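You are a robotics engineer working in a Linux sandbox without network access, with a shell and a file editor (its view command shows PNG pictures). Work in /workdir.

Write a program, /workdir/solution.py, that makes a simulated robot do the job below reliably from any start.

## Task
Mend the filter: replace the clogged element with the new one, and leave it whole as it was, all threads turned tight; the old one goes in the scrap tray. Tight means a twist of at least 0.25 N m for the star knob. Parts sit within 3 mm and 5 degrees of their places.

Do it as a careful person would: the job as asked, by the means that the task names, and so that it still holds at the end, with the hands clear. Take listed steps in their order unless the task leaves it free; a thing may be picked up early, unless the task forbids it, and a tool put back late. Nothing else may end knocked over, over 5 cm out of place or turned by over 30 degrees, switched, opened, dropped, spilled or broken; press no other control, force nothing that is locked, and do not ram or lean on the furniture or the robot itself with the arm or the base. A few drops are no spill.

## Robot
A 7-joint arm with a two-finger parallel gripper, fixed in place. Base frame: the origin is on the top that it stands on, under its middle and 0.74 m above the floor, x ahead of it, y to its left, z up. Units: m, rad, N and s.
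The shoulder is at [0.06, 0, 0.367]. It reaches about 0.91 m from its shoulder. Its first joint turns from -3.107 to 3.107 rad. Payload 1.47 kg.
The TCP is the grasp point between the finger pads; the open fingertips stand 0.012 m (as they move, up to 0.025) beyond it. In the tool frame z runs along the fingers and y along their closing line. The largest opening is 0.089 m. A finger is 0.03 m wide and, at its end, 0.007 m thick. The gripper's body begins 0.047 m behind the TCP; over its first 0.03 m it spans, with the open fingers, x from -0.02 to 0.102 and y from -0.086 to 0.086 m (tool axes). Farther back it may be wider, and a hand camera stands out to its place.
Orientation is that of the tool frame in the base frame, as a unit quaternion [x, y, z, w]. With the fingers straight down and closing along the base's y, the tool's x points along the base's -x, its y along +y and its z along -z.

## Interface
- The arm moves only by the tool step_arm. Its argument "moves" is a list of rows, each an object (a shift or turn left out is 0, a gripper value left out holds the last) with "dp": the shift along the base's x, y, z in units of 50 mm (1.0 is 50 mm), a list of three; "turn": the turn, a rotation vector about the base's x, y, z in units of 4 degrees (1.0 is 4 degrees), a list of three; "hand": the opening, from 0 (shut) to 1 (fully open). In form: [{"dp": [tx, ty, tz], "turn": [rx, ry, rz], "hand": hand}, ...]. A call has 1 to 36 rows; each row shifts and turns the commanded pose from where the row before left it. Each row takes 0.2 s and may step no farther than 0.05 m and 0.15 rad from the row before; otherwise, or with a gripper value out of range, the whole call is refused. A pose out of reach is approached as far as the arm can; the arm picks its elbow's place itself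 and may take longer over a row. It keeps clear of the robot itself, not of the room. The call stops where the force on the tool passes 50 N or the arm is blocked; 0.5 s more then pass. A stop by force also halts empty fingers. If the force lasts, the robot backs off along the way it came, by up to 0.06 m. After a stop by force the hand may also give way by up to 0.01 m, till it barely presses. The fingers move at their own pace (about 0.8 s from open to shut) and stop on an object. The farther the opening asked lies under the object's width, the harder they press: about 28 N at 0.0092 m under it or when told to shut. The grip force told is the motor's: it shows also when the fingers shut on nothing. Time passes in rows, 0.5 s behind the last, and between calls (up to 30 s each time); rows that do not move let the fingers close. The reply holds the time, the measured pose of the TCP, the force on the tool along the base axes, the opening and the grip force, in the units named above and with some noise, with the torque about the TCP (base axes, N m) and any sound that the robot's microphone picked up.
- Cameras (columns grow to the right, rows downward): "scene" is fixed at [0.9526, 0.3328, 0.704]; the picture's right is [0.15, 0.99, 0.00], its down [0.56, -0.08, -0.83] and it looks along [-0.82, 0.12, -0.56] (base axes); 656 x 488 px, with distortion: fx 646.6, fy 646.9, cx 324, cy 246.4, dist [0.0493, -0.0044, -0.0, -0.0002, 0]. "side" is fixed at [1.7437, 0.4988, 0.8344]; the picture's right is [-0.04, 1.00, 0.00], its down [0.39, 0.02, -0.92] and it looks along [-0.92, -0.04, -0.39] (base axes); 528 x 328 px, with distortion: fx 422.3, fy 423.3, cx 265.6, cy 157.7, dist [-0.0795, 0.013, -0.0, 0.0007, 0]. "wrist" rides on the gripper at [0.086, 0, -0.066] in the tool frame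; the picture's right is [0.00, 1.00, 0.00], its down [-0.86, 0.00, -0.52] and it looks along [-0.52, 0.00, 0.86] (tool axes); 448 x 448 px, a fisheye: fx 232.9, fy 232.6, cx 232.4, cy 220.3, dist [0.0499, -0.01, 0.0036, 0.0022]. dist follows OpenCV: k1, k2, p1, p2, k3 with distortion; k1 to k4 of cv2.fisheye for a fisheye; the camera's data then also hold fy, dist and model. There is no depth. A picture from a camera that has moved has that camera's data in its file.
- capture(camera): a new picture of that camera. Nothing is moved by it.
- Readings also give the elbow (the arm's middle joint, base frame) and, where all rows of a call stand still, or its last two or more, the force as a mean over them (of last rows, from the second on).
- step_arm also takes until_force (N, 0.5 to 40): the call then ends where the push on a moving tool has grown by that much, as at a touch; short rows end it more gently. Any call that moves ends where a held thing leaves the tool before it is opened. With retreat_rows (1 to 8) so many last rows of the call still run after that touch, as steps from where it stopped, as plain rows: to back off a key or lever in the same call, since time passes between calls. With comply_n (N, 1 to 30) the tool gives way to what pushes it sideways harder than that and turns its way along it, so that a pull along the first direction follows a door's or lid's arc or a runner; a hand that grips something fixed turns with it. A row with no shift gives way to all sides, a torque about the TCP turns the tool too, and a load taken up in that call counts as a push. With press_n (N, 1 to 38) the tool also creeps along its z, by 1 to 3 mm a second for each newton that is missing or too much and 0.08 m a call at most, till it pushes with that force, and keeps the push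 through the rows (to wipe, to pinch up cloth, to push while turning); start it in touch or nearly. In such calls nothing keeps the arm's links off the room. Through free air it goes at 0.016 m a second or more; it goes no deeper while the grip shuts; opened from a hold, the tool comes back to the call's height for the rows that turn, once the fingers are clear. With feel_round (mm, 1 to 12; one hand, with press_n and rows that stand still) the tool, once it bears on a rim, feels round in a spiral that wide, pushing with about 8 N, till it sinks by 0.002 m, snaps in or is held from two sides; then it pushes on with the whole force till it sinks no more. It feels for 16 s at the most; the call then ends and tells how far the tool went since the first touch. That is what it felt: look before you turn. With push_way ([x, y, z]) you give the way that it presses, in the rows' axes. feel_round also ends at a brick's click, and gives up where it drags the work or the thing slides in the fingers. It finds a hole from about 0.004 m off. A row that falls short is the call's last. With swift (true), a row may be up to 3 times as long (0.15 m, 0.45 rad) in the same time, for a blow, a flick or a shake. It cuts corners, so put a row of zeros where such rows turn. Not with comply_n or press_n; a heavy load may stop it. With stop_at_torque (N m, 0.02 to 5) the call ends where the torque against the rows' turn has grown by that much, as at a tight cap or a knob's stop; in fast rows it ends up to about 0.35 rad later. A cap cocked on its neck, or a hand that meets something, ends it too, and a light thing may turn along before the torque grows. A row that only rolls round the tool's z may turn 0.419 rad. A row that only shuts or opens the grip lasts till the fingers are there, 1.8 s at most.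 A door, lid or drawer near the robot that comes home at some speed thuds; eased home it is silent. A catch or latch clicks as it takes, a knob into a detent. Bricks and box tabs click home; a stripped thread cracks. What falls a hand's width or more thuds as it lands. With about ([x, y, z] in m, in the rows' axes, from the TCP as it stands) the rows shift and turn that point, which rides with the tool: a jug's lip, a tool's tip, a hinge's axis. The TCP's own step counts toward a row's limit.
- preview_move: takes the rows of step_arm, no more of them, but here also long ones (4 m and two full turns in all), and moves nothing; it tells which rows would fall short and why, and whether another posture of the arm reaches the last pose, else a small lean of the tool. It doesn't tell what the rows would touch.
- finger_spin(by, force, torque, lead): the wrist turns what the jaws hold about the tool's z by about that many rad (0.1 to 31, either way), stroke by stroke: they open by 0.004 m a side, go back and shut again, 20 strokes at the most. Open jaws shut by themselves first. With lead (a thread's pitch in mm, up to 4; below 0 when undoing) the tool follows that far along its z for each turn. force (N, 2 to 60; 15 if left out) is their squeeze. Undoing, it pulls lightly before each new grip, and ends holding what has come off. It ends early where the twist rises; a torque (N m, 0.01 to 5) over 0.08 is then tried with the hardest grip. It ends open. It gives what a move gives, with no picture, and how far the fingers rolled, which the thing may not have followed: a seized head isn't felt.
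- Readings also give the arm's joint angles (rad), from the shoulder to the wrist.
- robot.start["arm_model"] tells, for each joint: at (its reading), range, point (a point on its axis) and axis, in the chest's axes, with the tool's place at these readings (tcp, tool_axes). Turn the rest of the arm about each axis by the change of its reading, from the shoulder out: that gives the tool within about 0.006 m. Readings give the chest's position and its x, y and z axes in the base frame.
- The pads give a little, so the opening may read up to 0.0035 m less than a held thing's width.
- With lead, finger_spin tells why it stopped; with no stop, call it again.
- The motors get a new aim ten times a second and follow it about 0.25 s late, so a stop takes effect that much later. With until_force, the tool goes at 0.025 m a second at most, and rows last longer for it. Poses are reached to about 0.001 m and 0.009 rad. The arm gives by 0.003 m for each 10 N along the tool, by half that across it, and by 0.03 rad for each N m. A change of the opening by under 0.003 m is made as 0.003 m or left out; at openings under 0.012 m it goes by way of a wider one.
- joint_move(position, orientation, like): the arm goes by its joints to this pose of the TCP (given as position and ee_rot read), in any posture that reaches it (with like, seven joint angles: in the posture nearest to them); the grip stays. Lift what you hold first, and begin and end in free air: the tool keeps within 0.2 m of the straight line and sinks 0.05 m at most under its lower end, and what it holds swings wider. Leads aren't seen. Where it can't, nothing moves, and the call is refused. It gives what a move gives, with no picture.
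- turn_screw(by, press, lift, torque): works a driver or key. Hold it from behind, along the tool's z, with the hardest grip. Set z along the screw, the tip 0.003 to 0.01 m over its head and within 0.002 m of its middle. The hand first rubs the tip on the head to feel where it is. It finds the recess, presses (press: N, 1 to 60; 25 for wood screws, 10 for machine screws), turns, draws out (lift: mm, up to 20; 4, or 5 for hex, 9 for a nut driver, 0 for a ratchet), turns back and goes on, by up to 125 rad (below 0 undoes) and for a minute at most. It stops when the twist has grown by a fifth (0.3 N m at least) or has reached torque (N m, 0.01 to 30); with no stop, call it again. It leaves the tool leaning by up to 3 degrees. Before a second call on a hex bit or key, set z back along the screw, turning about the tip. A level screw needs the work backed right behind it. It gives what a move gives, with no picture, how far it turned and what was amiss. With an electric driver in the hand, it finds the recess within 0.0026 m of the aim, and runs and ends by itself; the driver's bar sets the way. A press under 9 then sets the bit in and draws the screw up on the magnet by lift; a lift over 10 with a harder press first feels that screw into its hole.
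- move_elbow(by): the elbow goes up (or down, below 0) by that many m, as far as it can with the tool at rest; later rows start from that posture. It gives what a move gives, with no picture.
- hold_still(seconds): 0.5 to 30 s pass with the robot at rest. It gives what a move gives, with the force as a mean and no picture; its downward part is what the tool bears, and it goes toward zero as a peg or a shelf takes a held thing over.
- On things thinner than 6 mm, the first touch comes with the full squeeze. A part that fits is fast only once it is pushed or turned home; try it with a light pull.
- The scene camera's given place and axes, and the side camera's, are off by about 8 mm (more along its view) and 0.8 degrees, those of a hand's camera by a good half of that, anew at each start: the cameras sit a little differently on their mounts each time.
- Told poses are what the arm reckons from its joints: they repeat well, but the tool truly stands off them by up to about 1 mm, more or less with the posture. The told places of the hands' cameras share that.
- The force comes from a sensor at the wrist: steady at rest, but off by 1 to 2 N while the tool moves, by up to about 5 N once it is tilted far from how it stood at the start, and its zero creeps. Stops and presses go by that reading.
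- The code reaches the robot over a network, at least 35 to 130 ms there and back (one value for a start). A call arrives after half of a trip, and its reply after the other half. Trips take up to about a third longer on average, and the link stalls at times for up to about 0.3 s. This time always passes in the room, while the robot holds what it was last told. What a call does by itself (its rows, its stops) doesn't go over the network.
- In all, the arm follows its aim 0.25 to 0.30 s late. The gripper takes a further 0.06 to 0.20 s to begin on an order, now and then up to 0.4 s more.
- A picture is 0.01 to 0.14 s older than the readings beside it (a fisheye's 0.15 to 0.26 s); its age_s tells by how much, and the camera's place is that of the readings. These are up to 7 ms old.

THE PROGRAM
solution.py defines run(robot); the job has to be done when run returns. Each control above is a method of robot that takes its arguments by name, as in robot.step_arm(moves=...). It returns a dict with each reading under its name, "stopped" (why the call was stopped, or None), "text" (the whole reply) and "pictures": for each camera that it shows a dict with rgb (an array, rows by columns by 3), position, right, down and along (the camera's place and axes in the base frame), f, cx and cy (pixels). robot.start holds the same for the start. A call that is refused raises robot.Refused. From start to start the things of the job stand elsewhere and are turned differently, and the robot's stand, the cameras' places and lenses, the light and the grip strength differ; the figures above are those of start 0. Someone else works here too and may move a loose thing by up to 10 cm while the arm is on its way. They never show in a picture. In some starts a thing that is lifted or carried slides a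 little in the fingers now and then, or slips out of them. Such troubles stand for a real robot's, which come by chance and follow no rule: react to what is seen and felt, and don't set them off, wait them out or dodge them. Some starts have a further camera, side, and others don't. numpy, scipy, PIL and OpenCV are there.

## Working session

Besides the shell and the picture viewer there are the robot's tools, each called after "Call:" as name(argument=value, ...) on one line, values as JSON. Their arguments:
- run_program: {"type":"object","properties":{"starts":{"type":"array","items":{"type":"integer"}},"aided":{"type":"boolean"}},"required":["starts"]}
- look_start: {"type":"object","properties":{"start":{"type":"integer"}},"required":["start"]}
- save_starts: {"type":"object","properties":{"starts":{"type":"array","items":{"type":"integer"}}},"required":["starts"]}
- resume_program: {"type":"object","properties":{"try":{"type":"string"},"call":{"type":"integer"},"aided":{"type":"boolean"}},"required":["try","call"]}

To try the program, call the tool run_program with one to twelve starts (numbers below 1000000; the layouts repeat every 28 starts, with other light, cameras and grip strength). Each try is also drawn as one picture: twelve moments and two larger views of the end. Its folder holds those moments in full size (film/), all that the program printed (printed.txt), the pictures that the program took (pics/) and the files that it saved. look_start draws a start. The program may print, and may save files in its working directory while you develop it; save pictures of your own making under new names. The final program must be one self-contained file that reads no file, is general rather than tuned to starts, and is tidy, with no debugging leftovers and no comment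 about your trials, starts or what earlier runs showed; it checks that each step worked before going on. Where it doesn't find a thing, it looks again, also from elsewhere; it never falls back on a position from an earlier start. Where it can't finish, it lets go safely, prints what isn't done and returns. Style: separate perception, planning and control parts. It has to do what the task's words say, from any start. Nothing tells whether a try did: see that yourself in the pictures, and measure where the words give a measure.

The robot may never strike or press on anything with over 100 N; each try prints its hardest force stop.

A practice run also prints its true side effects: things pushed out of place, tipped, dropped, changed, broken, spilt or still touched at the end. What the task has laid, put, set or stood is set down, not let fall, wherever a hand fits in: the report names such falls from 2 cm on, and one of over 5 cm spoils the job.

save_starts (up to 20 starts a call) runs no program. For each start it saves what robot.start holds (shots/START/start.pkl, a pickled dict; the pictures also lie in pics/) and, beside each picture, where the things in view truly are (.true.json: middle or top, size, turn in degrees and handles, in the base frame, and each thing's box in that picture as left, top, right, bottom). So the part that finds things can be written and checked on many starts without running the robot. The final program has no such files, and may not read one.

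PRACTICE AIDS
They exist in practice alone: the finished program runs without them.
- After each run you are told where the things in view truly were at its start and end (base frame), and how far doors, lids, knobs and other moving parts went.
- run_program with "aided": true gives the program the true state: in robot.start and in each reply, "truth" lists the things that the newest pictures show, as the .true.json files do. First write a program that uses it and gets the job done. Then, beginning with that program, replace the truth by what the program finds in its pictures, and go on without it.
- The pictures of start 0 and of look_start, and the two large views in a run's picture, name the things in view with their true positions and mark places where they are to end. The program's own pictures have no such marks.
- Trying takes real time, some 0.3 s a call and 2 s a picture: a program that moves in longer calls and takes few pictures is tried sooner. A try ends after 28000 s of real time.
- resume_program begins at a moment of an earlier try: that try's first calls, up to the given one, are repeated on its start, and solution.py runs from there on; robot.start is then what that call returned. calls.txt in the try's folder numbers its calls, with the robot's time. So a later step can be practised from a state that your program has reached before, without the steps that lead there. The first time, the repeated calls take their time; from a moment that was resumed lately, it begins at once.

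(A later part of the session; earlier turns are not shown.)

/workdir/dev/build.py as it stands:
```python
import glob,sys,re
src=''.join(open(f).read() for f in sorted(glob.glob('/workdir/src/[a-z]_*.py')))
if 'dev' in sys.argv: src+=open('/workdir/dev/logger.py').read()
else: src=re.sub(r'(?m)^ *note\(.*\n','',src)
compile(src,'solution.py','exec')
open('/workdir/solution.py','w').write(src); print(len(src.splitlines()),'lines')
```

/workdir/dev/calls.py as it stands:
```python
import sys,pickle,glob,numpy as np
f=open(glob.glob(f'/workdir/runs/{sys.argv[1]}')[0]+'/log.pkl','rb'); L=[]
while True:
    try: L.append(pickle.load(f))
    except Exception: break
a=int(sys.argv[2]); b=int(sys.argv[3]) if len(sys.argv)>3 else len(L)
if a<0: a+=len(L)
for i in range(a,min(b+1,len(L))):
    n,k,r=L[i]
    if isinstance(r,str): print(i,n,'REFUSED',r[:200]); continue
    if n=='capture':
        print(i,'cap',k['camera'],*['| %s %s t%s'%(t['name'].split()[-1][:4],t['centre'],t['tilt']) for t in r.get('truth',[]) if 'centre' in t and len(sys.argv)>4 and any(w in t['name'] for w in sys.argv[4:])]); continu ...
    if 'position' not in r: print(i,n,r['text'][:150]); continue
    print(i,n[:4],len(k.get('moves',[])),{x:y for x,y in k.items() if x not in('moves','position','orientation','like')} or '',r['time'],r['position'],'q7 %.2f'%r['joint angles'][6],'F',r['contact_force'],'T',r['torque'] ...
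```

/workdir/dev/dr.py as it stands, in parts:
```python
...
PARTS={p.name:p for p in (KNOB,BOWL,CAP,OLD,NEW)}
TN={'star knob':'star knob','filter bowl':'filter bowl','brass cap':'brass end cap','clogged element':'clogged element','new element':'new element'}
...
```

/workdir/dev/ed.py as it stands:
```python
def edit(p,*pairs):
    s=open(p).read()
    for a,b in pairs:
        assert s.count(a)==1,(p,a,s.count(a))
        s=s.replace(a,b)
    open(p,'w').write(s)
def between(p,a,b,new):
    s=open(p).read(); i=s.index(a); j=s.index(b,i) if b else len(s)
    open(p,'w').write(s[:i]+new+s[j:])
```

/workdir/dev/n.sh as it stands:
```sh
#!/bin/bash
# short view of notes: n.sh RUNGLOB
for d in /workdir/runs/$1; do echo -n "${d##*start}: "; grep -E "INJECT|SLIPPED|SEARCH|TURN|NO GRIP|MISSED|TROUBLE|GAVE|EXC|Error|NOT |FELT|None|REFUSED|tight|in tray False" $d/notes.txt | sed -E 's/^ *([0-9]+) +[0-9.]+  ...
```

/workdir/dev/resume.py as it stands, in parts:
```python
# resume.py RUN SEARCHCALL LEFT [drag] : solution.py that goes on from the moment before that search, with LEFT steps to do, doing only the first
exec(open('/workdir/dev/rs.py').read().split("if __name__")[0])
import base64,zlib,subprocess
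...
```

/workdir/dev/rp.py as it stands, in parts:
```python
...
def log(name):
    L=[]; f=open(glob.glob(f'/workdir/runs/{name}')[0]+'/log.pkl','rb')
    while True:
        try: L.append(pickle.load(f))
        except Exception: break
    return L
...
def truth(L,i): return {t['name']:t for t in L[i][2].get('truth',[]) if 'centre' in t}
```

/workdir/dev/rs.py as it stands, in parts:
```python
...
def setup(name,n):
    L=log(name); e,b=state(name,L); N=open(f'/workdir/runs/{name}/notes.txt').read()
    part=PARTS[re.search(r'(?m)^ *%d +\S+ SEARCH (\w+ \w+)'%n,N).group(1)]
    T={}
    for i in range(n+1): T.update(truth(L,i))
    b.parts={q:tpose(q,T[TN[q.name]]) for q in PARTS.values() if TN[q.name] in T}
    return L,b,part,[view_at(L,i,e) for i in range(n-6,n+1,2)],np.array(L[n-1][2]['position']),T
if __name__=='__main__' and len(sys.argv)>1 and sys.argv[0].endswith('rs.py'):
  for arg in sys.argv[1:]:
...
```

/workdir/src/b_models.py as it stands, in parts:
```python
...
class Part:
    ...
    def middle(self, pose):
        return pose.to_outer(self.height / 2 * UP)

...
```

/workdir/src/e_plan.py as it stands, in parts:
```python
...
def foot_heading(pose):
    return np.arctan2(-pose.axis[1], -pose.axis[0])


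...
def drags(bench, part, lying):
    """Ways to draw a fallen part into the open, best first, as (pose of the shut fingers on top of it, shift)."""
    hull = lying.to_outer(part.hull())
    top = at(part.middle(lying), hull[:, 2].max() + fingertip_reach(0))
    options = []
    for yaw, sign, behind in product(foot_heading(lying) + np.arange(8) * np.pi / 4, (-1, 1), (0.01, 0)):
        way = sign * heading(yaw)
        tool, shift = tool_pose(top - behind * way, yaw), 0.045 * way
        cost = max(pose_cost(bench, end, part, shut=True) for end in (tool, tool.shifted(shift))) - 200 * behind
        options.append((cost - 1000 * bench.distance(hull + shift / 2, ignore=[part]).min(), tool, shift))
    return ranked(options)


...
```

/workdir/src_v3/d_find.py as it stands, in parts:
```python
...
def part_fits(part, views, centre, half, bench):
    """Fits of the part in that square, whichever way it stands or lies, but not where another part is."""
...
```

```bash
cd /workdir && cat runs/038_start176/notes.txt; python3 dev/calls.py 038_start176 12 22 knob tray
```

```text
 12 613.8 SEARCH star knob [0.3329 0.3536 0.0123] 180.000
 13 613.8 DRAG star knob [-0.0060 0.0446 0.0000] [-45.36 0.00]
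 27 658.8 SEARCH star knob [0.3263 0.3946 0.0123] 180.000
 28 658.8 TURN star knob [180.00 90.00] [-47.99 -30.00] r0.48 pinch 0.017 w 0.039
 37 693.0 stand star knob 0.001 [-31.15 60.07]
 50 716.4 SEARCH star knob [0.4579 0.2428 0.0175] 89.797
 51 716.4 TURN star knob [89.80 11.46] [-28.61 -30.00] r0.48 pinch 0.017 w 0.039
 60 745.1 stand star knob 0.000 [0.00 48.15]
 72 765.1 SEARCH star knob [0.5335 0.2997 0.0124] 0.000
 74 777.9 look star knob [-0.0484 -0.5382 -0.0000] [0.6770 0.0000]
 76 780.2 look star knob [0.5402 -0.2736 0.0000] [0.3637 0.0000]
 83 796.1 knob down -0.535 [0.1000 0.1000 0.5000]
122 881.0 snug 10 stopped in row 2: the torque grew by the amount asked; the commanded pose is now the measured one 0.142
125 897.1 twist 0.490
125 897.1 tight True None
130 906.9 probe star knob -0.400
12 cap wrist | knob [0.334, 0.352, 0.012] t180 | tray [0.269, 0.269, 0.018] t0
13 preview_move every row is in reach
14 step 20  631.4 [0.3329, 0.3527, 0.1495] q7 -0.82 F [0.0, 0.1, 0.3] T -0.01 0.0 22.9 
15 step 19 {'until_force': 2.5} 635.8 [0.3321, 0.3531, 0.0581] q7 -0.83 F [0.1, 0.2, 0.5] T -0.01 0.0 22.8 
16 step 16 {'until_force': 2.5} 639.0 [0.3329, 0.3535, 0.0485] q7 -0.83 F [0.1, 0.2, 0.6] T -0.02 0.0 22.6 stopped in row 13: the force on the tool chan
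17 step 23 {'press_n': 4} 644.2 [0.3257, 0.3969, 0.0485] q7 -0.76 F [0.7, -1.1, 3.6] T -0.01 0.0 22.4 
18 step 27  650.3 [0.3332, 0.3539, 0.3295] q7 2.37 F [0.4, 0.2, 0.5] T -0.02 0.0884 0.0 
19 join 0  651.6 [0.3331, 0.3539, 0.3302] q7 2.36 F [0.3, 0.3, 0.3] T -0.03 0.0884 0.0 
20 step 3  652.8 [0.333, 0.3539, 0.3303] q7 2.36 F [0.2, 0.3, 0.3] T -0.02 0.0884 0.0 
21 cap wrist | knob [0.327, 0.393, 0.012] t180 | tray [0.269, 0.269, 0.018] t0
22 step 6  654.8 [0.3331, 0.3539, 0.3301] q7 0.78 F [0.3, 0.0, 0.2] T -0.03 0.0884 0.0 
```

```bash
cd /workdir && python3 - <<'E'
exec(open('/workdir/dev/ed.py').read())
edit('src/e_plan.py',('foot_heading(lying) + np.arange(8) * np.pi / 4','foot_heading(lying) + np.arange(4) * np.pi / 2'))
E
python3 dev/resume.py 034_start175 97 7 1
```

```text
1769 lines
filter bowl resume at 96
```

Call:
resume_program(try="runs/034_start175", call=96, aided=true)

```text
start 175: the program ran to its end; ended at 265 s after 50 calls; force stops 0; side effects: none; picture: runs/039_start175/film.png
truly, at the start (base frame, m): new element middle [0.738, -0.303, 0.04], turned 78.0 degrees; filter bowl middle [0.552, -0.297, 0.092], turned -45.0 degrees; star knob middle [0.552, -0.297, 0.156], turned -45.0 degrees; scrap tray top [0.41, -0.127, 0.004], turned -45.0 degrees; scrap tray middle [0.41, -0.127, 0.018], turned -45.0 degrees
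truly, at the end (base frame, m): new element middle [0.738, -0.303, 0.04], turned 78.0 degrees; brass end cap middle [0.552, -0.297, 0.13], turned -45.0 degrees; filter bowl middle [0.373, -0.311, 0.052], turned 117.0 degrees; star knob middle [0.442, -0.396, 0.012], turned 179.0 degrees; clogged element middle [0.552, -0.297, 0.08], turned -45.0 degrees; scrap tray top [0.39, -0.098, 0.004], turned -47.0 degrees
The filter is mended.
```

```bash
cd /workdir && cat runs/039_start175/notes.txt; python3 dev/calls.py 039_start175 15 22 bowl tray
cat > dev/c8.py <<'E'
# shares of the best true and best false fit in all logged searches for a part
exec(open('/workdir/dev/rs.py').read().split("if __name__")[0])
half=int(sys.argv[1]); k=0
for d in sorted(glob.glob('/workdir/runs/02[7-9]_*')+glob.glob('/workdir/runs/03[0-4]_*')):
    name=os.path.basename(d)
    if not os.path.exists(d+'/notes.txt'): continue
    N=open(d+'/notes.txt').read()
    if 'survey' not in N: continue
    ms=list(re.finditer(r'(?m)^ *(\d+) +\S+ SEARCH (new|clogged) element',N))[:7]
    for m in ms:
        k+=1
        if k%2!=half: continue
        n=int(m.group(1))
        try:
            L,b,part,V,place,T=setup(name,n); t=T[TN[part.name]]
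            F=part_fits(part,V,place,0.3,b)
        except Exception as e: print(name,n,'ERR',repr(e)[:60]); continue
        good=[s for p,s in F if np.linalg.norm(part.middle(p)-t['centre'])<0.03]; bad=[(s,np.degrees(p.tilt)) for p,s in F if np.linalg.norm(part.middle(p)-t['centre'])>=0.03]
        print(name,n,part.name[:3],'t%d'%t['tilt'],'d%.2f'%np.linalg.norm((place-t['centre'])[:2]),'true %.2f'%max(good,default=0),'false %.2f t%d'%max(bad,default=(0,0)),flush=True)
E
(python3 dev/c8.py 0 > /tmp/c8_0.txt 2>&1 & python3 dev/c8.py 1 > /tmp/c8_1.txt 2>&1; wait); cat /tmp/c8_0.txt /tmp/c8_1.txt | grep -v ERR | awk '{print $3,$4,$5,$7,$9,$10}' | sort | column -c 200; grep -c ERR /tmp/c8_?.txt
```

```text
 12 177.3 SEARCH filter bowl [0.4164 -0.2224 0.0293] 90.686
 13 177.3 DRAG filter bowl [0.0272 -0.0359 0.0000] [21.38 0.00]
 27 213.2 SEARCH filter bowl [0.4250 -0.2342 0.0295] 91.121
 28 213.2 TURN filter bowl [91.12 0.00] [-68.04 -30.00] r0.45 pinch 0.066 w 0.058
 37 240.4 stand filter bowl 0.008 [30.34 61.06]
 49 261.1 SEARCH filter bowl [0.3740 -0.3111 0.0520] 0.000
15 step 19 {'until_force': 2.5} 192.1 [0.4098, -0.2149, 0.0921] q7 0.32 F [0.6, 0.5, 0.3] T -0.01 0.0 19.1 
16 step 16 {'until_force': 2.5} 195.2 [0.4102, -0.2149, 0.082] q7 0.31 F [-0.1, 0.8, -0.1] T 0.0 0.0 22.1 stopped in row 13: the force on the tool chan
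17 step 23 {'press_n': 4} 200.4 [0.4379, -0.2517, 0.0822] q7 0.27 F [0.1, 1.1, 4.4] T -0.01 0.0 22.2 
18 step 23  205.6 [0.4156, -0.2223, 0.3278] q7 2.36 F [0.6, 0.5, 0.1] T -0.01 0.0887 0.1 
19 join 0  206.4 [0.4168, -0.2225, 0.3301] q7 2.36 F [0.3, 0.5, -0.2] T 0.0 0.0887 0.0 
20 step 3  207.6 [0.4166, -0.2224, 0.3297] q7 2.36 F [0.3, 0.6, -0.2] T -0.01 0.0887 0.2 
21 cap wrist | bowl [0.425, -0.234, 0.029] t90 | tray [0.39, -0.098, 0.018] t0
22 step 6  209.4 [0.4164, -0.2227, 0.3304] q7 0.80 F [0.5, 0.2, 0.2] T -0.01 0.0887 0.2 
/tmp/c8_0.txt:0
/tmp/c8_1.txt:0bash: column: command not found
```

```bash
cd /workdir && cat /tmp/c8_0.txt /tmp/c8_1.txt | awk '{print substr($1,10),$3,$4,$5,$7,$9,$10}' | sort -k2,3 | paste - - - 
```

```text
151 clo t0 d0.00 0.92 0.37 t90	151 clo t0 d0.00 0.94 0.42 t90	154 clo t0 d0.00 0.84 0.29 t0
173 clo t0 d0.00 0.85 0.32 t90	174 clo t0 d0.02 0.94 0.36 t87	175 clo t0 d0.00 0.91 0.34 t8
175 clo t0 d0.00 0.91 0.34 t8	175 clo t0 d0.02 0.94 0.32 t10	176 clo t0 d0.00 0.87 0.38 t87
180 clo t0 d0.04 0.90 0.37 t90	183 clo t0 d0.00 0.75 0.34 t92	181 clo t179 d0.00 0.90 0.36 t8
157 clo t180 d0.00 0.69 0.31 t86	181 clo t180 d0.07 0.89 0.38 t87	179 clo t65 d0.13 0.66 0.35 t8
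155 clo t90 d0.07 0.64 0.35 t2	157 clo t90 d0.04 0.67 0.36 t8	172 clo t90 d0.05 0.67 0.37 t8
175 clo t90 d0.04 0.70 0.42 t8	177 clo t90 d0.03 0.59 0.32 t6	181 clo t90 d0.00 0.73 0.35 t6
181 clo t90 d0.14 0.70 0.42 t7	142 new t0 d0.03 0.93 0.37 t88	145 new t0 d0.01 0.96 0.43 t90
146 new t0 d0.08 0.90 0.34 t90	153 new t0 d0.03 0.94 0.43 t89	154 new t0 d0.06 0.94 0.38 t91
155 new t0 d0.06 0.92 0.41 t90	156 new t0 d0.01 0.92 0.40 t87	157 new t0 d0.12 0.85 0.32 t89
164 new t0 d0.17 0.93 0.35 t90	167 new t0 d0.06 0.86 0.36 t90	174 new t0 d0.02 0.89 0.53 t84
175 new t0 d0.12 0.94 0.40 t91	180 new t0 d0.08 0.93 0.36 t92	182 new t0 d0.00 0.69 0.47 t93
183 new t0 d0.00 0.94 0.42 t90	172 new t180 d0.01 0.94 0.42 t89	173 new t180 d0.01 0.94 0.31 t90
176 new t180 d0.00 0.91 0.45 t89	179 new t180 d0.00 0.92 0.42 t88	149 new t90 d0.13 0.60 0.26 t2
149 new t90 d0.13 0.63 0.27 t3	149 new t90 d0.14 0.72 0.26 t10	172 new t90 d0.12 0.54 0.40 t90
173 new t90 d0.06 0.81 0.29 t3	173 new t90 d0.06 0.84 0.29 t3	173 new t90 d0.12 0.80 0.30 t5
174 new t90 d0.07 0.64 0.29 t5	176 new t90 d0.10 0.85 0.43 t90	177 new t90 d0.17 0.32 0.45 t90
177 new t90 d0.17 0.40 0.46 t89	177 new t90 d0.19 0.42 0.31 t90	177 new t90 d0.19 0.44 0.32 t89
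177 new t90 d0.37 0.50 0.38 t90	177 new t90 d0.38 0.00 0.36 t89	178 new t90 d0.23 0.71 0.30 t6
178 new t90 d0.23 0.72 0.29 t6	178 new t90 d0.23 0.77 0.32 t89	179 new t90 d0.09 0.88 0.32 t5
```

```bash
cd /workdir
python3 dev/build.py dev && cat dev/inject.py >> solution.py
```

```text
1769 lines
```

Call:
run_program(starts=[184,185,186,187,188,189,190,191,192,193,194,195], aided=true)

```text
start 184: the program ran to its end; ended at 738 s after 358 calls; force stops 0; side effects: cf knob on the floor; picture: runs/040_start184/film.png
truly, at the start (base frame, m): new element middle [0.308, -0.161, 0.04], turned -175.0 degrees; filter bowl middle [0.509, -0.269, 0.092], turned 135.0 degrees; star knob middle [0.509, -0.269, 0.156], turned 135.0 degrees; scrap tray top [0.651, -0.438, 0.004], turned 135.0 degrees; coolant filter leaflet middle [0.319, -0.399, 0.133], turned 137.0 degrees
truly, at the end (base frame, m): new element middle [0.509, -0.269, 0.08], turned -173.0 degrees; filter bowl middle [0.509, -0.269, 0.092], turned 138.0 degrees; star knob middle [0.993, 0.444, -0.728], turned -109.0 degrees; clogged element middle [0.626, -0.415, 0.044], turned 125.0 degrees; scrap tray top [0.651, -0.438, 0.004], turned 135.0 degrees; coolant filter leaflet middle [0.319, -0.399, 0.133], turned 137.0 degrees
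Stopped, since the star knob was not found. Not done: screw the star knob on tight.

start 185: the program ran to its end; ended at 819 s after 414 calls; force stops 0; side effects: none; picture: runs/040_start185/film.png
truly, at the start (base frame, m): new element middle [0.735, -0.314, 0.04], turned 7.0 degrees; filter bowl middle [0.552, -0.297, 0.092], turned -45.0 degrees; star knob middle [0.552, -0.297, 0.156], turned -45.0 degrees; scrap tray top [0.41, -0.127, 0.004], turned -45.0 degrees; scrap tray middle [0.41, -0.127, 0.018], turned -45.0 degrees; coolant filter leaflet middle [0.794, -0.054, 0.133], turned -57.0 degrees
truly, at the end (base frame, m): new element middle [0.552, -0.297, 0.08], turned 3.0 degrees; filter bowl middle [0.552, -0.297, 0.092], turned -177.0 degrees; star knob middle [0.552, -0.297, 0.156], turned 70.0 degrees; clogged element middle [0.411, -0.132, 0.044], turned -31.0 degrees; scrap tray top [0.41, -0.127, 0.004], turned -45.0 degrees; scrap tray middle [0.41, -0.127, 0.018], turned -45.0 degrees; coolant filter leaflet middle [0.794, -0.054, 0.133], turned -57.0 degrees
The star knob bears a twist of 0.45 N m.
The filter is mended.

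start 186: the program ran to its end; ended at 444 s after 254 calls; force stops 0; side effects: cf bowl on the floor; picture: runs/040_start186/film.png
truly, at the start (base frame, m): new element middle [0.637, -0.308, 0.04], turned 93.0 degrees; filter bowl middle [0.516, -0.191, 0.092], turned -45.0 degrees; star knob middle [0.516, -0.191, 0.156], turned -45.0 degrees; scrap tray top [0.375, -0.021, 0.004], turned -45.0 degrees; scrap tray middle [0.375, -0.021, 0.018], turned -45.0 degrees; coolant filter leaflet middle [0.778, -0.085, 0.133], turned -53.0 degrees
truly, at the end (base frame, m): new element middle [0.637, -0.308, 0.04], turned 93.0 degrees; brass end cap middle [0.516, -0.191, 0.13], turned -45.0 degrees; filter bowl middle [0.031, -0.766, -0.711], turned -48.0 degrees; star knob middle [0.407, -0.293, 0.012], turned -174.0 degrees; clogged element middle [0.516, -0.191, 0.08], turned -45.0 degrees; scrap tray top [0.375, -0.021, 0.004], turned -45.0 degrees; coolant filter leaflet middle [0.778, -0.085, 0.133], turned -53.0 degrees
Stopped, since the filter bowl was not found. Not done: take the bowl off; take the brass cap off; put the clogged element in the scrap tray; fit the new element; fit the brass cap; fit the bowl; screw the star knob on tight.

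start 187: the program ran to its end; ended at 561 s after 301 calls; force stops 0; side effects: none; picture: runs/040_start187/film.png
truly, at the start (base frame, m): new element middle [0.334, -0.686, 0.04], turned -36.0 degrees; filter bowl middle [0.23, -0.6, 0.092], turned -90.0 degrees; star knob middle [0.23, -0.6, 0.156], turned -90.0 degrees; scrap tray top [0.25, -0.38, 0.004], turned -90.0 degrees
truly, at the end (base frame, m): new element middle [0.23, -0.6, 0.08], turned -42.0 degrees; filter bowl middle [0.23, -0.6, 0.092], turned -85.0 degrees; star knob middle [0.23, -0.6, 0.156], turned -33.0 degrees; clogged element middle [0.248, -0.384, 0.044], turned -79.0 degrees; scrap tray top [0.25, -0.38, 0.004], turned -90.0 degrees; scrap tray middle [0.25, -0.38, 0.018], turned -90.0 degrees; coolant filter leaflet middle [0.537, -0.582, 0.133], turned -81.0 degrees
The star knob bears a twist of 0.45 N m.
The filter is mended.

start 188: the program ran to its end; ended at 967 s after 463 calls; force stops 0; side effects: none; picture: runs/040_start188/film.png
truly, at the start (base frame, m): new element middle [0.59, -0.125, 0.04], turned -141.0 degrees; filter bowl middle [0.481, -0.156, 0.092], turned -45.0 degrees; star knob middle [0.481, -0.156, 0.156], turned -45.0 degrees; scrap tray top [0.339, 0.014, 0.004], turned -45.0 degrees; scrap tray middle [0.339, 0.014, 0.018], turned -45.0 degrees
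truly, at the end (base frame, m): new element middle [0.481, -0.156, 0.08], turned 75.0 degrees; filter bowl middle [0.481, -0.156, 0.092], turned -45.0 degrees; star knob middle [0.481, -0.156, 0.156], turned -118.0 degrees; clogged element middle [0.343, 0.013, 0.044], turned -132.0 degrees; scrap tray top [0.339, 0.014, 0.004], turned -45.0 degrees; coolant filter leaflet middle [0.702, 0.002, 0.133], turned -38.0 degrees; scrap tray middle [0.339, 0.014, 0.018], turned -45.0 degrees
The star knob bears a twist of 0.51 N m.
The filter is mended.

start 189: the program ran to its end; ended at 640 s after 332 calls; force stops 0; side effects: none; picture: runs/040_start189/film.png
truly, at the start (base frame, m): new element middle [0.71, 0.211, 0.04], turned 139.0 degrees; filter bowl middle [0.55, 0.23, 0.092], turned 0.0 degrees; star knob middle [0.55, 0.23, 0.156], turned 0.0 degrees; scrap tray top [0.33, 0.25, 0.004], turned 0.0 degrees; scrap tray middle [0.33, 0.25, 0.018], turned 0.0 degrees; coolant filter leaflet middle [0.429, 0.554, 0.133], turned -16.0 degrees
truly, at the end (base frame, m): new element middle [0.55, 0.23, 0.08], turned 43.0 degrees; filter bowl middle [0.551, 0.23, 0.092], turned 15.0 degrees; star knob middle [0.55, 0.23, 0.156], turned -22.0 degrees; clogged element middle [0.333, 0.25, 0.044], turned 50.0 degrees; scrap tray top [0.33, 0.25, 0.004], turned 0.0 degrees; scrap tray middle [0.33, 0.25, 0.018], turned 0.0 degrees; coolant filter leaflet middle [0.429, 0.554, 0.133], turned -16.0 degrees
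The star knob bears a twist of 0.58 N m.
The filter is mended.

start 190: the program ran to its end; ended at 771 s after 388 calls; force stops 0; side effects: none; picture: runs/040_start190/film.png
truly, at the start (base frame, m): new element middle [0.327, 0.272, 0.04], turned 56.0 degrees; filter bowl middle [0.23, 0.55, 0.092], turned -90.0 degrees; star knob middle [0.23, 0.55, 0.156], turned -90.0 degrees; scrap tray top [0.25, 0.77, 0.004], turned -90.0 degrees
truly, at the end (base frame, m): new element middle [0.23, 0.55, 0.08], turned -150.0 degrees; filter bowl middle [0.23, 0.551, 0.092], turned -96.0 degrees; star knob middle [0.23, 0.55, 0.156], turned -126.0 degrees; clogged element middle [0.235, 0.737, 0.044], turned -92.0 degrees; scrap tray top [0.25, 0.77, 0.004], turned -90.0 degrees; scrap tray middle [0.25, 0.77, 0.018], turned -90.0 degrees; coolant filter leaflet middle [0.576, 0.588, 0.133], turned -101.0 degrees
The star knob bears a twist of 0.36 N m.
The filter is mended.

start 191: the program ran to its end; ended at 707 s after 342 calls; force stops 0; side effects: none; picture: runs/040_start191/film.png
truly, at the start (base frame, m): new element middle [0.418, 0.616, 0.04], turned -47.0 degrees; filter bowl middle [0.226, 0.552, 0.092], turned 45.0 degrees; star knob middle [0.226, 0.552, 0.156], turned 45.0 degrees; scrap tray top [0.056, 0.41, 0.004], turned 45.0 degrees
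truly, at the end (base frame, m): new element middle [0.226, 0.552, 0.08], turned -27.0 degrees; filter bowl middle [0.226, 0.552, 0.092], turned 44.0 degrees; star knob middle [0.226, 0.552, 0.156], turned 114.0 degrees; clogged element middle [0.058, 0.414, 0.044], turned 92.0 degrees; scrap tray top [0.056, 0.41, 0.004], turned 45.0 degrees; coolant filter leaflet middle [-0.048, 0.667, 0.133], turned 29.0 degrees; scrap tray middle [0.056, 0.41, 0.018], turned 45.0 degrees
The star knob bears a twist of 0.45 N m.
The filter is mended.

start 192: the program ran to its end; ended at 667 s after 326 calls; force stops 0; side effects: none; picture: runs/040_start192/film.png
truly, at the start (base frame, m): new element middle [0.736, -0.413, 0.04], turned -78.0 degrees; filter bowl middle [0.552, -0.226, 0.092], turned -45.0 degrees; star knob middle [0.552, -0.226, 0.156], turned -45.0 degrees; scrap tray top [0.41, -0.057, 0.004], turned -45.0 degrees; scrap tray middle [0.41, -0.057, 0.018], turned -45.0 degrees
truly, at the end (base frame, m): new element middle [0.551, -0.226, 0.08], turned 68.0 degrees; filter bowl middle [0.551, -0.226, 0.092], turned 7.0 degrees; star knob middle [0.552, -0.226, 0.156], turned -73.0 degrees; clogged element middle [0.413, -0.059, 0.044], turned 1.0 degrees; scrap tray top [0.41, -0.057, 0.004], turned -45.0 degrees; scrap tray middle [0.41, -0.057, 0.018], turned -45.0 degrees; coolant filter leaflet middle [0.847, -0.104, 0.133], turned -34.0 degrees
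The star knob bears a twist of 0.55 N m.
The filter is mended.

start 193: the program ran to its end; ended at 804 s after 409 calls; force stops 0; side effects: none; picture: runs/040_start193/film.png
truly, at the start (base frame, m): new element middle [0.605, -0.34, 0.04], turned 179.0 degrees; filter bowl middle [0.481, -0.226, 0.092], turned -45.0 degrees; star knob middle [0.481, -0.226, 0.156], turned -45.0 degrees; scrap tray top [0.339, -0.057, 0.004], turned -45.0 degrees; scrap tray middle [0.339, -0.057, 0.018], turned -45.0 degrees; coolant filter leaflet middle [0.61, 0.09, 0.133], turned -53.0 degrees
truly, at the end (base frame, m): new element middle [0.481, -0.226, 0.08], turned 177.0 degrees; filter bowl middle [0.481, -0.227, 0.092], turned -45.0 degrees; star knob middle [0.481, -0.226, 0.156], turned 103.0 degrees; clogged element middle [0.343, -0.057, 0.044], turned -13.0 degrees; scrap tray top [0.339, -0.057, 0.004], turned -45.0 degrees; scrap tray middle [0.339, -0.057, 0.018], turned -45.0 degrees; coolant filter leaflet middle [0.61, 0.09, 0.133], turned -53.0 degrees
The star knob bears a twist of 0.50 N m.
The filter is mended.

start 194: the program ran to its end; ended at 592 s after 308 calls; force stops 0; side effects: none; picture: runs/040_start194/film.png
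truly, at the start (base frame, m): new element middle [0.512, 0.325, 0.04], turned 55.0 degrees; filter bowl middle [0.438, 0.41, 0.092], turned 45.0 degrees; star knob middle [0.438, 0.41, 0.156], turned 45.0 degrees; scrap tray top [0.269, 0.269, 0.004], turned 45.0 degrees
truly, at the end (base frame, m): new element middle [0.438, 0.411, 0.08], turned 71.0 degrees; filter bowl middle [0.439, 0.41, 0.092], turned 38.0 degrees; star knob middle [0.438, 0.41, 0.156], turned -2.0 degrees; clogged element middle [0.27, 0.273, 0.044], turned 47.0 degrees; scrap tray top [0.269, 0.269, 0.004], turned 45.0 degrees; scrap tray middle [0.269, 0.269, 0.018], turned 45.0 degrees; coolant filter leaflet middle [0.091, 0.6, 0.133], turned 47.0 degrees
The star knob bears a twist of 0.60 N m.
The filter is mended.

start 195: the program ran to its end; ended at 459 s after 254 calls; force stops 0; side effects: cf bowl on the floor; picture: runs/040_start195/film.png
truly, at the start (base frame, m): new element middle [0.491, 0.534, 0.04], turned -86.0 degrees; filter bowl middle [0.368, 0.481, 0.092], turned 45.0 degrees; star knob middle [0.368, 0.481, 0.156], turned 45.0 degrees; scrap tray top [0.198, 0.339, 0.004], turned 45.0 degrees; scrap tray middle [0.198, 0.339, 0.018], turned 45.0 degrees
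truly, at the end (base frame, m): new element middle [0.491, 0.534, 0.04], turned -86.0 degrees; brass end cap middle [0.368, 0.481, 0.13], turned 45.0 degrees; filter bowl middle [0.669, -0.165, -0.711], turned -6.0 degrees; star knob middle [0.478, 0.383, 0.012], turned -91.0 degrees; clogged element middle [0.368, 0.481, 0.08], turned 45.0 degrees; scrap tray top [0.198, 0.339, 0.004], turned 45.0 degrees
Stopped, since the filter bowl was not found. Not done: take the bowl off; take the brass cap off; put the clogged element in the scrap tray; fit the new element; fit the brass cap; fit the bowl; screw the star knob on tight.
```

```bash
cd /workdir && sed -i 's/INJECT|SLIPPED|SEARCH|TURN/INJECT|SLIPPED|DRAG|SEARCH|TURN/' dev/n.sh; dev/n.sh '040_*' 60 | sed -E 's/[0-9]+ SLIPPED [a-z]+ \[[^]]*\]\|/S|/g; s/INJECT/I/g; s/SEARCH/se/g; s/ (travel|draw) [0-9]+ [0-9]+//g; s/ pinch [^|]*//g'
```

```text
184: 108 I clogged|S|121 se clogged t0|185 I bowl|S|198 se bowl t0|223 I knob|S|236 se knob None None|247 se knob None None|258 se knob None None|269 se knob None None|269 TROUBLE the knob was not found|280 se knob None None|291 se knob None None|302 se knob None None|313 se knob None None|313 TROUBLE the knob was not found|324 se knob None None|335 se knob None None|346 se knob None None|357 se knob None None|357 TROUBLE the knob was not found|357 GAVE UP the knob was not found|
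185: 74 I knob|S|87 se knob t180|88 TURN knob [180 90] [-15.04 55] r0.64|109 se knob t91|110 TURN knob [91.19 11.46] [-30.66 45] r0.54|131 se knob t0|159 I clogged|S|172 se clogged t0|202 I new|S|215 se new t0|257 I bowl|S|270 se bowl t91|271 TURN bowl [91.49 0] [109.21 35] r0.60|294 se bowl t0|319 I knob|S|332 se knob t49|333 TURN knob [49.38 0] [36.47 25] r0.54|354 se knob t0|407 tight True None|
186: 86 I bowl|S|99 se bowl None None|110 se bowl None None|121 se bowl None None|132 se bowl None None|143 se bowl None None|143 TROUBLE the bowl was not found|154 se bowl None None|165 se bowl None None|176 se bowl None None|187 se bowl None None|198 se bowl None None|198 TROUBLE the bowl was not found|209 se bowl None None|220 se bowl None None|231 se bowl None None|242 se bowl None None|253 se bowl None None|253 TROUBLE the bowl was not found|253 GAVE UP the bowl was not found|
187: 87 NOT BARE|90 NOT BARE|113 I clogged|S|126 se clogged t0|190 I bowl|S|203 se bowl t0|228 I knob|S|241 se knob t0|294 tight True None|
188: 72 I knob|S|85 se knob t1|136 I clogged|S|160 se clogged t89|161 TURN clogged [89.53 90] [129.66 -5] r0.45|185 se clogged t89|186 TURN clogged [89.63 0] [-61.78 45] r0.46|208 se clogged t0|241 I new|S|265 se new t89|266 TURN new [89.52 11.46] [-20.97 20.83] r0.51|287 se new t0|346 I knob|S|359 se knob t180|360 TURN knob [180 90] [-58.60 55] r0.42|381 se knob t90|382 TURN knob [90.05 11.46] [31.27 45] r0.40|403 se knob t0|456 tight True None|
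189: 108 I clogged|S|121 se clogged t0|151 I new|S|164 se new t89|165 TURN new [90.17 0] [-113.63 -25] r0.67|187 se new t0|212 I cap|S|236 se cap t0|264 FELT [-0.0508 -0.1165 -0.2248] stopped in row 3: it sank|325 tight True None|
190: 84 I bowl|S|97 se bowl t0|113 I cap|S|126 se cap t3|142 I clogged|S|155 se clogged t0|185 I new|S|209 se new t89|210 TURN new [89.69 90] [-54.32 -15] r0.60|231 se new t89|232 TURN new [89.38 0] [-58.68 -35] r0.44|253 se new t0|264 FELT [-0.14 1.59 21.60] None|267 FELT [0.06 1.39 21] None|S|294 se cap t0|381 tight True None|
191: 74 I knob|S|98 se knob t180|99 TURN knob [180 90] [1.46 55] r0.63|120 se knob t89|121 TURN knob [89.59 11.46] [30.31 45] r0.51|142 se knob t0|170 I clogged|173 TROUBLE the clogged does not come off the rod|186 se clogged t0|216 I new|S|229 se new t0|257 FELT [0.21 -1.59 -0.22] stopped in row 3: it sank and be|335 tight True None|
192: 134 I new|S|147 se new t91|148 TURN new [91.76 90] [-5.13 25] r0.79|170 se new t89|171 TURN new [89.94 0] [120.24 -30] r0.59|195 se new t0|237 I bowl|S|250 se bowl t3|258 FELT [0.64 -0.78 3.09] None|319 tight True None|
193: 74 I knob|S|87 se knob t180|88 TURN knob [180 90] [68.38 -35] r0.41|111 se knob t89|112 TURN knob [89.09 11.46] [29.72 45] r0.44|133 se knob t0|151 I cap|S|164 se cap t0|170 I clogged|S|194 se clogged t89|195 TURN clogged [90.02 0] [-136.83 -25] r0.45|217 se clogged t0|250 I new|S|263 se new t0|267 look new None [000 000]|277 se new t0|302 I cap|S|315 se cap t0|402 tight True None|
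194: 84 I bowl|S|97 se bowl t5|115 I cap|S|128 se cap t1|170 I new|S|183 se new t0|187 look new None [000 000]|197 se new t0|301 tight True None|
195: 86 I bowl|S|99 se bowl None None|110 se bowl None None|121 se bowl None None|132 se bowl None None|143 se bowl None None|143 TROUBLE the bowl was not found|154 se bowl None None|165 se bowl None None|176 se bowl None None|187 se bowl None None|198 se bowl None None|198 TROUBLE the bowl was not found|209 se bowl None None|220 se bowl None None|231 se bowl None None|242 se bowl None None|253 se bowl None None|253 TROUBLE the bowl was not found|253 GAVE UP the bowl was not found|
```

```bash
cd /workdir && python3 dev/calls.py 040_start186 85 99 bowl | cut -c1-130; python3 dev/calls.py 040_start195 85 93 bowl| cut -c1-130; python3 dev/calls.py 040_start184 222 230 knob| cut -c1-130; cat dev/slides.py; python3 dev/slides.py '031_*' | head -40
```

```text
85 preview_move every row is in reach
86 step 6  146.5 [0.4958, -0.3628, 0.2835] q7 -0.03 F [-0.2, -0.1, -0.2] T 0.01 0.0884 0.1  heard: thud
87 step 1  147.2 [0.496, -0.3629, 0.3127] q7 -0.03 F [-0.6, 0.0, 0.2] T 0.01 0.0884 0.1  heard: thud
88 step 1  148.8 [0.4959, -0.363, 0.3136] q7 -0.03 F [-0.5, -0.3, 0.0] T 0.01 0.0 21.7 
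89 step 1  149.6 [0.4958, -0.363, 0.3136] q7 -0.03 F [-0.4, -0.2, 0.1] T 0.01 0.0 21.6 
90 step 20  154.2 [0.4962, -0.3632, 0.3292] q7 2.28 F [-0.3, -0.2, -0.1] T 0.01 0.0887 0.1 
91 join 0  155.3 [0.4961, -0.3627, 0.3303] q7 2.34 F [-0.2, -0.1, 0.1] T 0.01 0.0887 0.2 
92 step 3  156.5 [0.496, -0.3629, 0.33] q7 2.34 F [-0.2, -0.1, 0.1] T 0.01 0.0887 0.0 
93 cap wrist | bowl [0.031, -0.766, -0.711] t90
94 step 6  158.3 [0.4951, -0.3628, 0.33] q7 0.80 F [-0.4, -0.4, 0.0] T 0.01 0.0887 0.0 
95 cap wrist | bowl [0.031, -0.766, -0.711] t90
96 step 6  160.2 [0.4955, -0.3625, 0.3299] q7 -0.72 F [-0.3, -0.4, 0.1] T 0.01 0.0887 0.1 
97 cap wrist | bowl [0.031, -0.766, -0.711] t90
98 step 6  162.1 [0.4962, -0.3628, 0.3303] q7 -2.23 F [-0.4, -0.2, 0.1] T 0.01 0.0887 0.0 
99 cap wrist | bowl [0.031, -0.766, -0.711] t90
85 preview_move every row is in reach
86 step 4  153.1 [0.3868, 0.3768, 0.2847] q7 0.01 F [0.2, 0.4, 0.3] T 0.0 0.0886 0.1  heard: thud, thud
87 step 1  153.9 [0.3863, 0.3773, 0.3145] q7 0.01 F [0.3, 0.3, 0.2] T 0.0 0.0886 0.0  heard: thud, thud
88 step 1  155.5 [0.3868, 0.3775, 0.3145] q7 0.01 F [0.1, 0.3, 0.3] T -0.01 0.0 22.9 
89 step 1  156.3 [0.3868, 0.3775, 0.3145] q7 0.01 F [0.2, 0.3, 0.3] T -0.01 0.0 22.3 
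90 step 20  160.9 [0.3869, 0.378, 0.33] q7 2.36 F [0.1, 0.3, 0.3] T 0.0 0.0889 0.0 
91 join 0  161.8 [0.3869, 0.378, 0.3299] q7 2.36 F [0.0, 0.3, 0.3] T 0.0 0.0889 0.1 
92 step 3  163.1 [0.3869, 0.378, 0.3299] q7 2.36 F [0.1, 0.3, 0.3] T 0.0 0.0889 0.0 
93 cap wrist | bowl [0.669, -0.165, -0.711] t90
222 step 1  407.3 [0.6228, -0.1676, 0.029] q7 -0.12 F [0.1, 0.4, 0.5] T -0.01 0.0385 27.6 
223 step 18  411.6 [0.5423, -0.2443, 0.2094] q7 -1.51 F [0.2, 0.4, 0.4] T 0.0 0.0889 0.0  heard: thud
224 step 1  412.6 [0.5428, -0.2438, 0.2403] q7 -1.51 F [0.4, 0.3, 0.5] T 0.0 0.0889 0.0  heard: thud, thud
225 step 1  414.2 [0.5428, -0.2441, 0.2404] q7 -1.51 F [0.3, 0.4, 0.3] T -0.01 0.0 22.4 
226 step 1  415.0 [0.5428, -0.2441, 0.2404] q7 -1.51 F [0.3, 0.6, 0.4] T 0.0 0.0 22.4 
227 step 32  422.1 [0.5424, -0.2443, 0.3298] q7 2.28 F [0.4, 0.3, 0.3] T 0.0 0.0889 0.1 
228 join 0  423.2 [0.5431, -0.2438, 0.3303] q7 2.34 F [0.1, 0.4, 0.4] T -0.01 0.0889 0.1 
229 step 3  424.5 [0.5431, -0.2437, 0.3299] q7 2.34 F [0.1, 0.2, 0.5] T -0.01 0.0889 0.2 
230 cap wrist | knob [0.993, 0.444, -0.728] t180
# true in-hand changes and moves of loose things: slides.py RUNGLOB...
import sys,os
exec(open('/workdir/dev/rp.py').read())
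for d in sorted(sum((glob.glob('/workdir/runs/'+p) for p in sys.argv[1:]),[])):
    L=log(os.path.basename(d)); prev={}; out=[]; last={}
    for i,(n,k,r) in enumerate(L):
        if isinstance(r,str) or 'position' not in r: continue
        tool=Pose(np.array(r['position']),Rotation.from_quat(r['ee_rot']).as_matrix()); cur={}
        for name,t in truth(L,i).items():
            c=np.array(t['centre']); rel=tool.to_inner(c); nm=name.split()[-1][:4]+name[0]
            held=r['grasp_force']>5 and r['finger_gap']>0.01 and np.hypot(*rel[:2])<0.03 and -0.01<rel[2]<0.05 and abs(r['finger_gap']-t['size'][0]*(0.52 if 'cap' in name else 1))<0.005
            if held:
                cur[name]=(rel,t['tilt'])
                if name in prev:
                    dd=rel-prev[name][0]
                    if np.abs(dd).max()>0.0019 or abs(t['tilt']-prev[name][1])>1: out.append(f"{i}:{nm} slid {(dd*1e3).round(1)} tilt {t['tilt']} z{c[2]:.2f}")
            elif name in last and (np.linalg.norm(c-last[name])>0.008) and not last.get(name+'h'): out.append(f"{i}:{nm} MOVED {((c-last[name])*1e3).round()} tilt {t['tilt']} tcp-dist {np.linalg.norm(tool.p-last[name]):.2f}")
            elif name in prev and r['finger_gap']<0.01: out.append(f"{i}:{nm} FELL from {last[name]*1e3} to {c*1e3} tilt {t['tilt']} tcp {(tool.p*1e3).round()}")
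            last[name]=c; last[name+'h']=held
        prev=cur
    print(os.path.basename(d),' | '.join(out))
031_start160 89:bowlf FELL from [ 561. -305.   94.] to [ 490. -261.   40.] tilt 77 tcp [ 559. -305.  106.] | 90:bowlf MOVED [ 13.  -9. -11.] tilt 90 tcp-dist 0.11 | 106:bowlf slid [-1.2 -0.6  1.3] tilt 9 z0.15 | 219:knobs slid [ 0.4  2.1 -0.7] tilt 1 z0.19
031_start161 
031_start162 188:knobs slid [ 0.  -0.  -0.2] tilt 3 z0.17
031_start163 191:knobs slid [-0.5  1.3  2.1] tilt 0 z0.18 | 195:knobs slid [-1.9 -0.5 -0.5] tilt 0 z0.16
031_start164 134:elemn FELL from [ 736. -413.   40.] to [ 738. -413.   40.] tilt 0 tcp [ 732. -412.  223.] | 153:elemn slid [-4.1 -0.3  3.9] tilt 2 z0.22
031_start165 
031_start166 22:knobs slid [ 2.2 -1.  -0.2] tilt 0 z0.16 | 28:knobs slid [ 2.2 -1.2 -0.2] tilt 0 z0.16 | 34:knobs slid [ 2.6 -1.2 -0. ] tilt 0 z0.16 | 40:knobs slid [ 2.4 -1.4 -0.2] tilt 0 z0.16 | 46:knobs slid [ 2.1 -1.4  1. ] tilt 0 z0.16 | 52:knobs slid [ 2.1 -1.3 -0.5] tilt 0 z0.16 | 58:knobs slid [ 1.9 -1.3 -0.1] tilt 0 z0.16 | 64:knobs slid [ 2.4 -1.2  0.1] tilt 0 z0.16 | 70:knobs slid [ 2.  -1.6 -0. ] tilt 0 z0.16 | 184:knobs MOVED [13. 54.  0.] tilt 0 tcp-dist 0.05 | 205:knobs slid [1.7 0.9 4. ] tilt 0 z0.18 | 209:knobs slid [-2.2  1.8  0.1] tilt 0 z0.16 | 215:knobs slid [-2.2  2.   0.3] tilt 0 z0.16 | 219:knobs slid [-2.4  1.9 -0.1] tilt 0 z0.16 | 231:knobs slid [-2.   1.8  0.2] tilt 0 z0.16 | 235:knobs slid [-1.9  1.7  0.1] tilt 0 z0.16 | 239:knobs slid [-2.1  2.   0.2] tilt 0 z0.16 | 243:knobs slid [-2.   1.8  0.2] tilt 0 z0.16
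031_start167 22:knobs slid [-2.2  0.7 -0.3] tilt 0 z0.16 | 28:knobs slid [-2.3  0.6 -0.1] tilt 0 z0.16 | 34:knobs slid [-2.1  0.6 -0.2] tilt 0 z0.16 | 40:knobs slid [-2.5  0.6 -0.5] tilt 0 z0.16 | 46:knobs slid [-2.6  1.   1.1] tilt 0 z0.16 | 52:knobs slid [-2.2  0.9 -0.3] tilt 0 z0.16 | 58:knobs slid [-2.3  0.9 -0.2] tilt 0 z0.16 | 64:knobs slid [-2.2  1.1 -0.2] tilt 0 z0.16 | 121:bowlf slid [ 4.  -0.8  1.3] tilt 0 z0.14 | 189:elemn MOVED [ 19. -69.   0.] tilt 0 tcp-dist 0.08 | 208:elemn slid [0.1 0.1 3.5] tilt 0 z0.22 | 263:knobs slid [ 2.5 -0.8  0.4] tilt 0 z0.16 | 269:knobs slid [ 2.  -0.6  0.1] tilt 0 z0.16 | 277:knobs slid [ 2.3 -0.6  0.4] tilt 0 z0.16 | 281:knobs slid [ 2.5 -0.9 -0.9] tilt 0 z0.16 | 285:knobs slid [ 2.7 -0.8  0.2] tilt 0 z0.16 | 289:knobs slid [ 2.3 -0.4  0.2] tilt 0 z0.16 | 293:knobs slid [ 2.3 -0.6  0.3] tilt 0 z0.16 | 297:knobs slid [ 2.1 -0.8  0.3] tilt 0 z0.16
031_start168 
031_start169 22:knobs slid [-2.   0.   0.1] tilt 0 z0.16 | 28:knobs slid [-2.   0.1  0.1] tilt 0 z0.16 | 40:knobs slid [-1.9  0.2 -0. ] tilt 0 z0.16 | 46:knobs slid [-2.1  0.2  1. ] tilt 0 z0.16 | 52:knobs slid [-2.1 -0.   0.1] tilt 0 z0.16 | 58:knobs slid [-2.1  0.1 -0.3] tilt 0 z0.16 | 64:knobs slid [-2.2  0.6  0. ] tilt 0 z0.16 | 74:knobs slid [ 0.3  2.1 -0.1] tilt 0 z0.11 | 189:knobs slid [ 1.9 -0.3 -0.2] tilt 0 z0.16 | 195:knobs slid [ 2.5 -0.1 -0.4] tilt 0 z0.16 | 199:knobs slid [ 2.3  0.1 -0. ] tilt 0 z0.16 | 203:knobs slid [ 2.5 -0.1  0. ] tilt 0 z0.16 | 207:knobs slid [ 2.4 -0.4 -1.1] tilt 0 z0.16 | 211:knobs slid [2.3 0.  0. ] tilt 0 z0.16 | 215:knobs slid [ 2.1 -0.2  0. ] tilt 0 z0.16 | 219:knobs slid [ 2.3 -0.1 -0.2] tilt 0 z0.16 | 223:knobs slid [ 2.4 -0.4 -0.3] tilt 0 z0.16
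031_start170 74:knobs slid [-0.3  0.4  2.1] tilt 0 z0.11 | 170:bowlf slid [-0.3  0.6  5.2] tilt 0 z0.09 | 188:knobs slid [1.  0.4 0.6] tilt 4 z0.17 | 189:knobs slid [ 0.7 -0.4  0.8] tilt 0 z0.16
031_start171 146:capb MOVED [-32. -52.   0.] tilt 0 tcp-dist 0.07 | 148:capb MOVED [-14. -22.   0.] tilt 0 tcp-dist 0.33
```

```bash
cd /workdir && cat > dev/nat2.py <<'E'
# outcomes of drops: natural or injected, height, where the part came to rest
exec(open('/workdir/dev/dr.py').read())
for d in sorted(glob.glob('/workdir/runs/02[3-9]_*')+glob.glob('/workdir/runs/03[0-4]_*')+glob.glob('/workdir/runs/04*')):
    name=os.path.basename(d)
    if not os.path.exists(d+'/notes.txt') or name[:3]=='026': continue
    N=open(d+'/notes.txt').read(); ms=list(re.finditer(r'(?m)^ *(\d+) +\S+ SLIPPED (\w+ \w+)',N))
    if not ms: continue
    inj=[int(x) for x in re.findall(r'(?m)^ *(\d+) +\S+ INJECT',N)]; L=log(name)
    for m in ms:
        n=int(m.group(1)); part=PARTS[m.group(2)]; I=[i for i in inj if 0<=n-i<=3]; k=I[0] if I else n-1
        T={}
        for i in range(k,min(n+10,len(L))):
            if not isinstance(L[i][2],str): T.update(truth(L,i))
        t=T.get(TN[part.name]); p=np.array(L[k][2]['position']); p0=next(np.array(L[j][2]['position']) for j in range(k-1,0,-1) if 'position' in L[j][2])
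        print('I' if I else 'N',part.name.split()[-1][:4]+part.name[0],name,'z%.2f'%p[2],'side %.2f'%np.hypot(*(p-p0)[:2]),t and 't%d'%t['tilt'],t and 'd%.2f'%np.hypot(*(t['centre']-p)[:2]),'FLOOR' if t and t['centre'][2]<0 else '')
E
python3 dev/nat2.py > /tmp/drops.txt; grep ^N /tmp/drops.txt | sort; echo; grep ^I /tmp/drops.txt | awk '{s=($6>0.01)?"side":"up"; k=$2" "s; n[k]++; t=substr($7,2)+0; d=substr($8,2)+0; if(t>30)tp[k]++; if(d>0.15)far[k]++; if($9=="FLOOR")fl[k]++} END{for(k in n)print k,n[k],"toppled",tp[k]+0,"far",far[k]+0,"floor",fl[k]+0}' | sort
```

```text
N bowlf 023_start114 z0.19 side 0.00 t0 d0.00 
N bowlf 023_start118 z0.25 side 0.01 t90 d0.07 
N bowlf 023_start120 z0.18 side 0.00 t3 d0.00 
N bowlf 031_start160 z0.11 side 0.00 t90 d0.07 
N bowlf 031_start167 z0.19 side 0.17 t90 d0.09 
N bowlf 034_start172 z0.24 side 0.19 t0 d0.02 
N bowlf 034_start175 z0.26 side 0.19 t90 d0.10 
N bowlf 034_start179 z0.18 side 0.00 t90 d0.14 
N bowlf 034_start183 z0.23 side 0.00 t0 d0.04 
N capb 034_start175 z0.21 side 0.00 t0 d0.01 
N capb 034_start180 z0.21 side 0.02 t0 d0.01 
N capb 040_start190 z0.21 side 0.09 t0 d0.05 
N elemc 034_start175 z0.21 side 0.02 t0 d0.02 
N elemn 031_start164 z0.22 side 0.00 t0 d0.01 
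N knobs 034_start176 z0.05 side 0.00 t49 d0.19 

bowlf side 27 toppled 19 far 10 floor 5
bowlf up 9 toppled 1 far 1 floor 1
capb side 14 toppled 1 far 1 floor 0
capb up 12 toppled 0 far 0 floor 0
elemc side 11 toppled 9 far 1 floor 0
elemc up 9 toppled 0 far 0 floor 0
elemn side 13 toppled 11 far 2 floor 0
elemn up 13 toppled 1 far 0 floor 0
knobs side 26 toppled 21 far 10 floor 2
knobs up 6 toppled 1 far 0 floor 0
```

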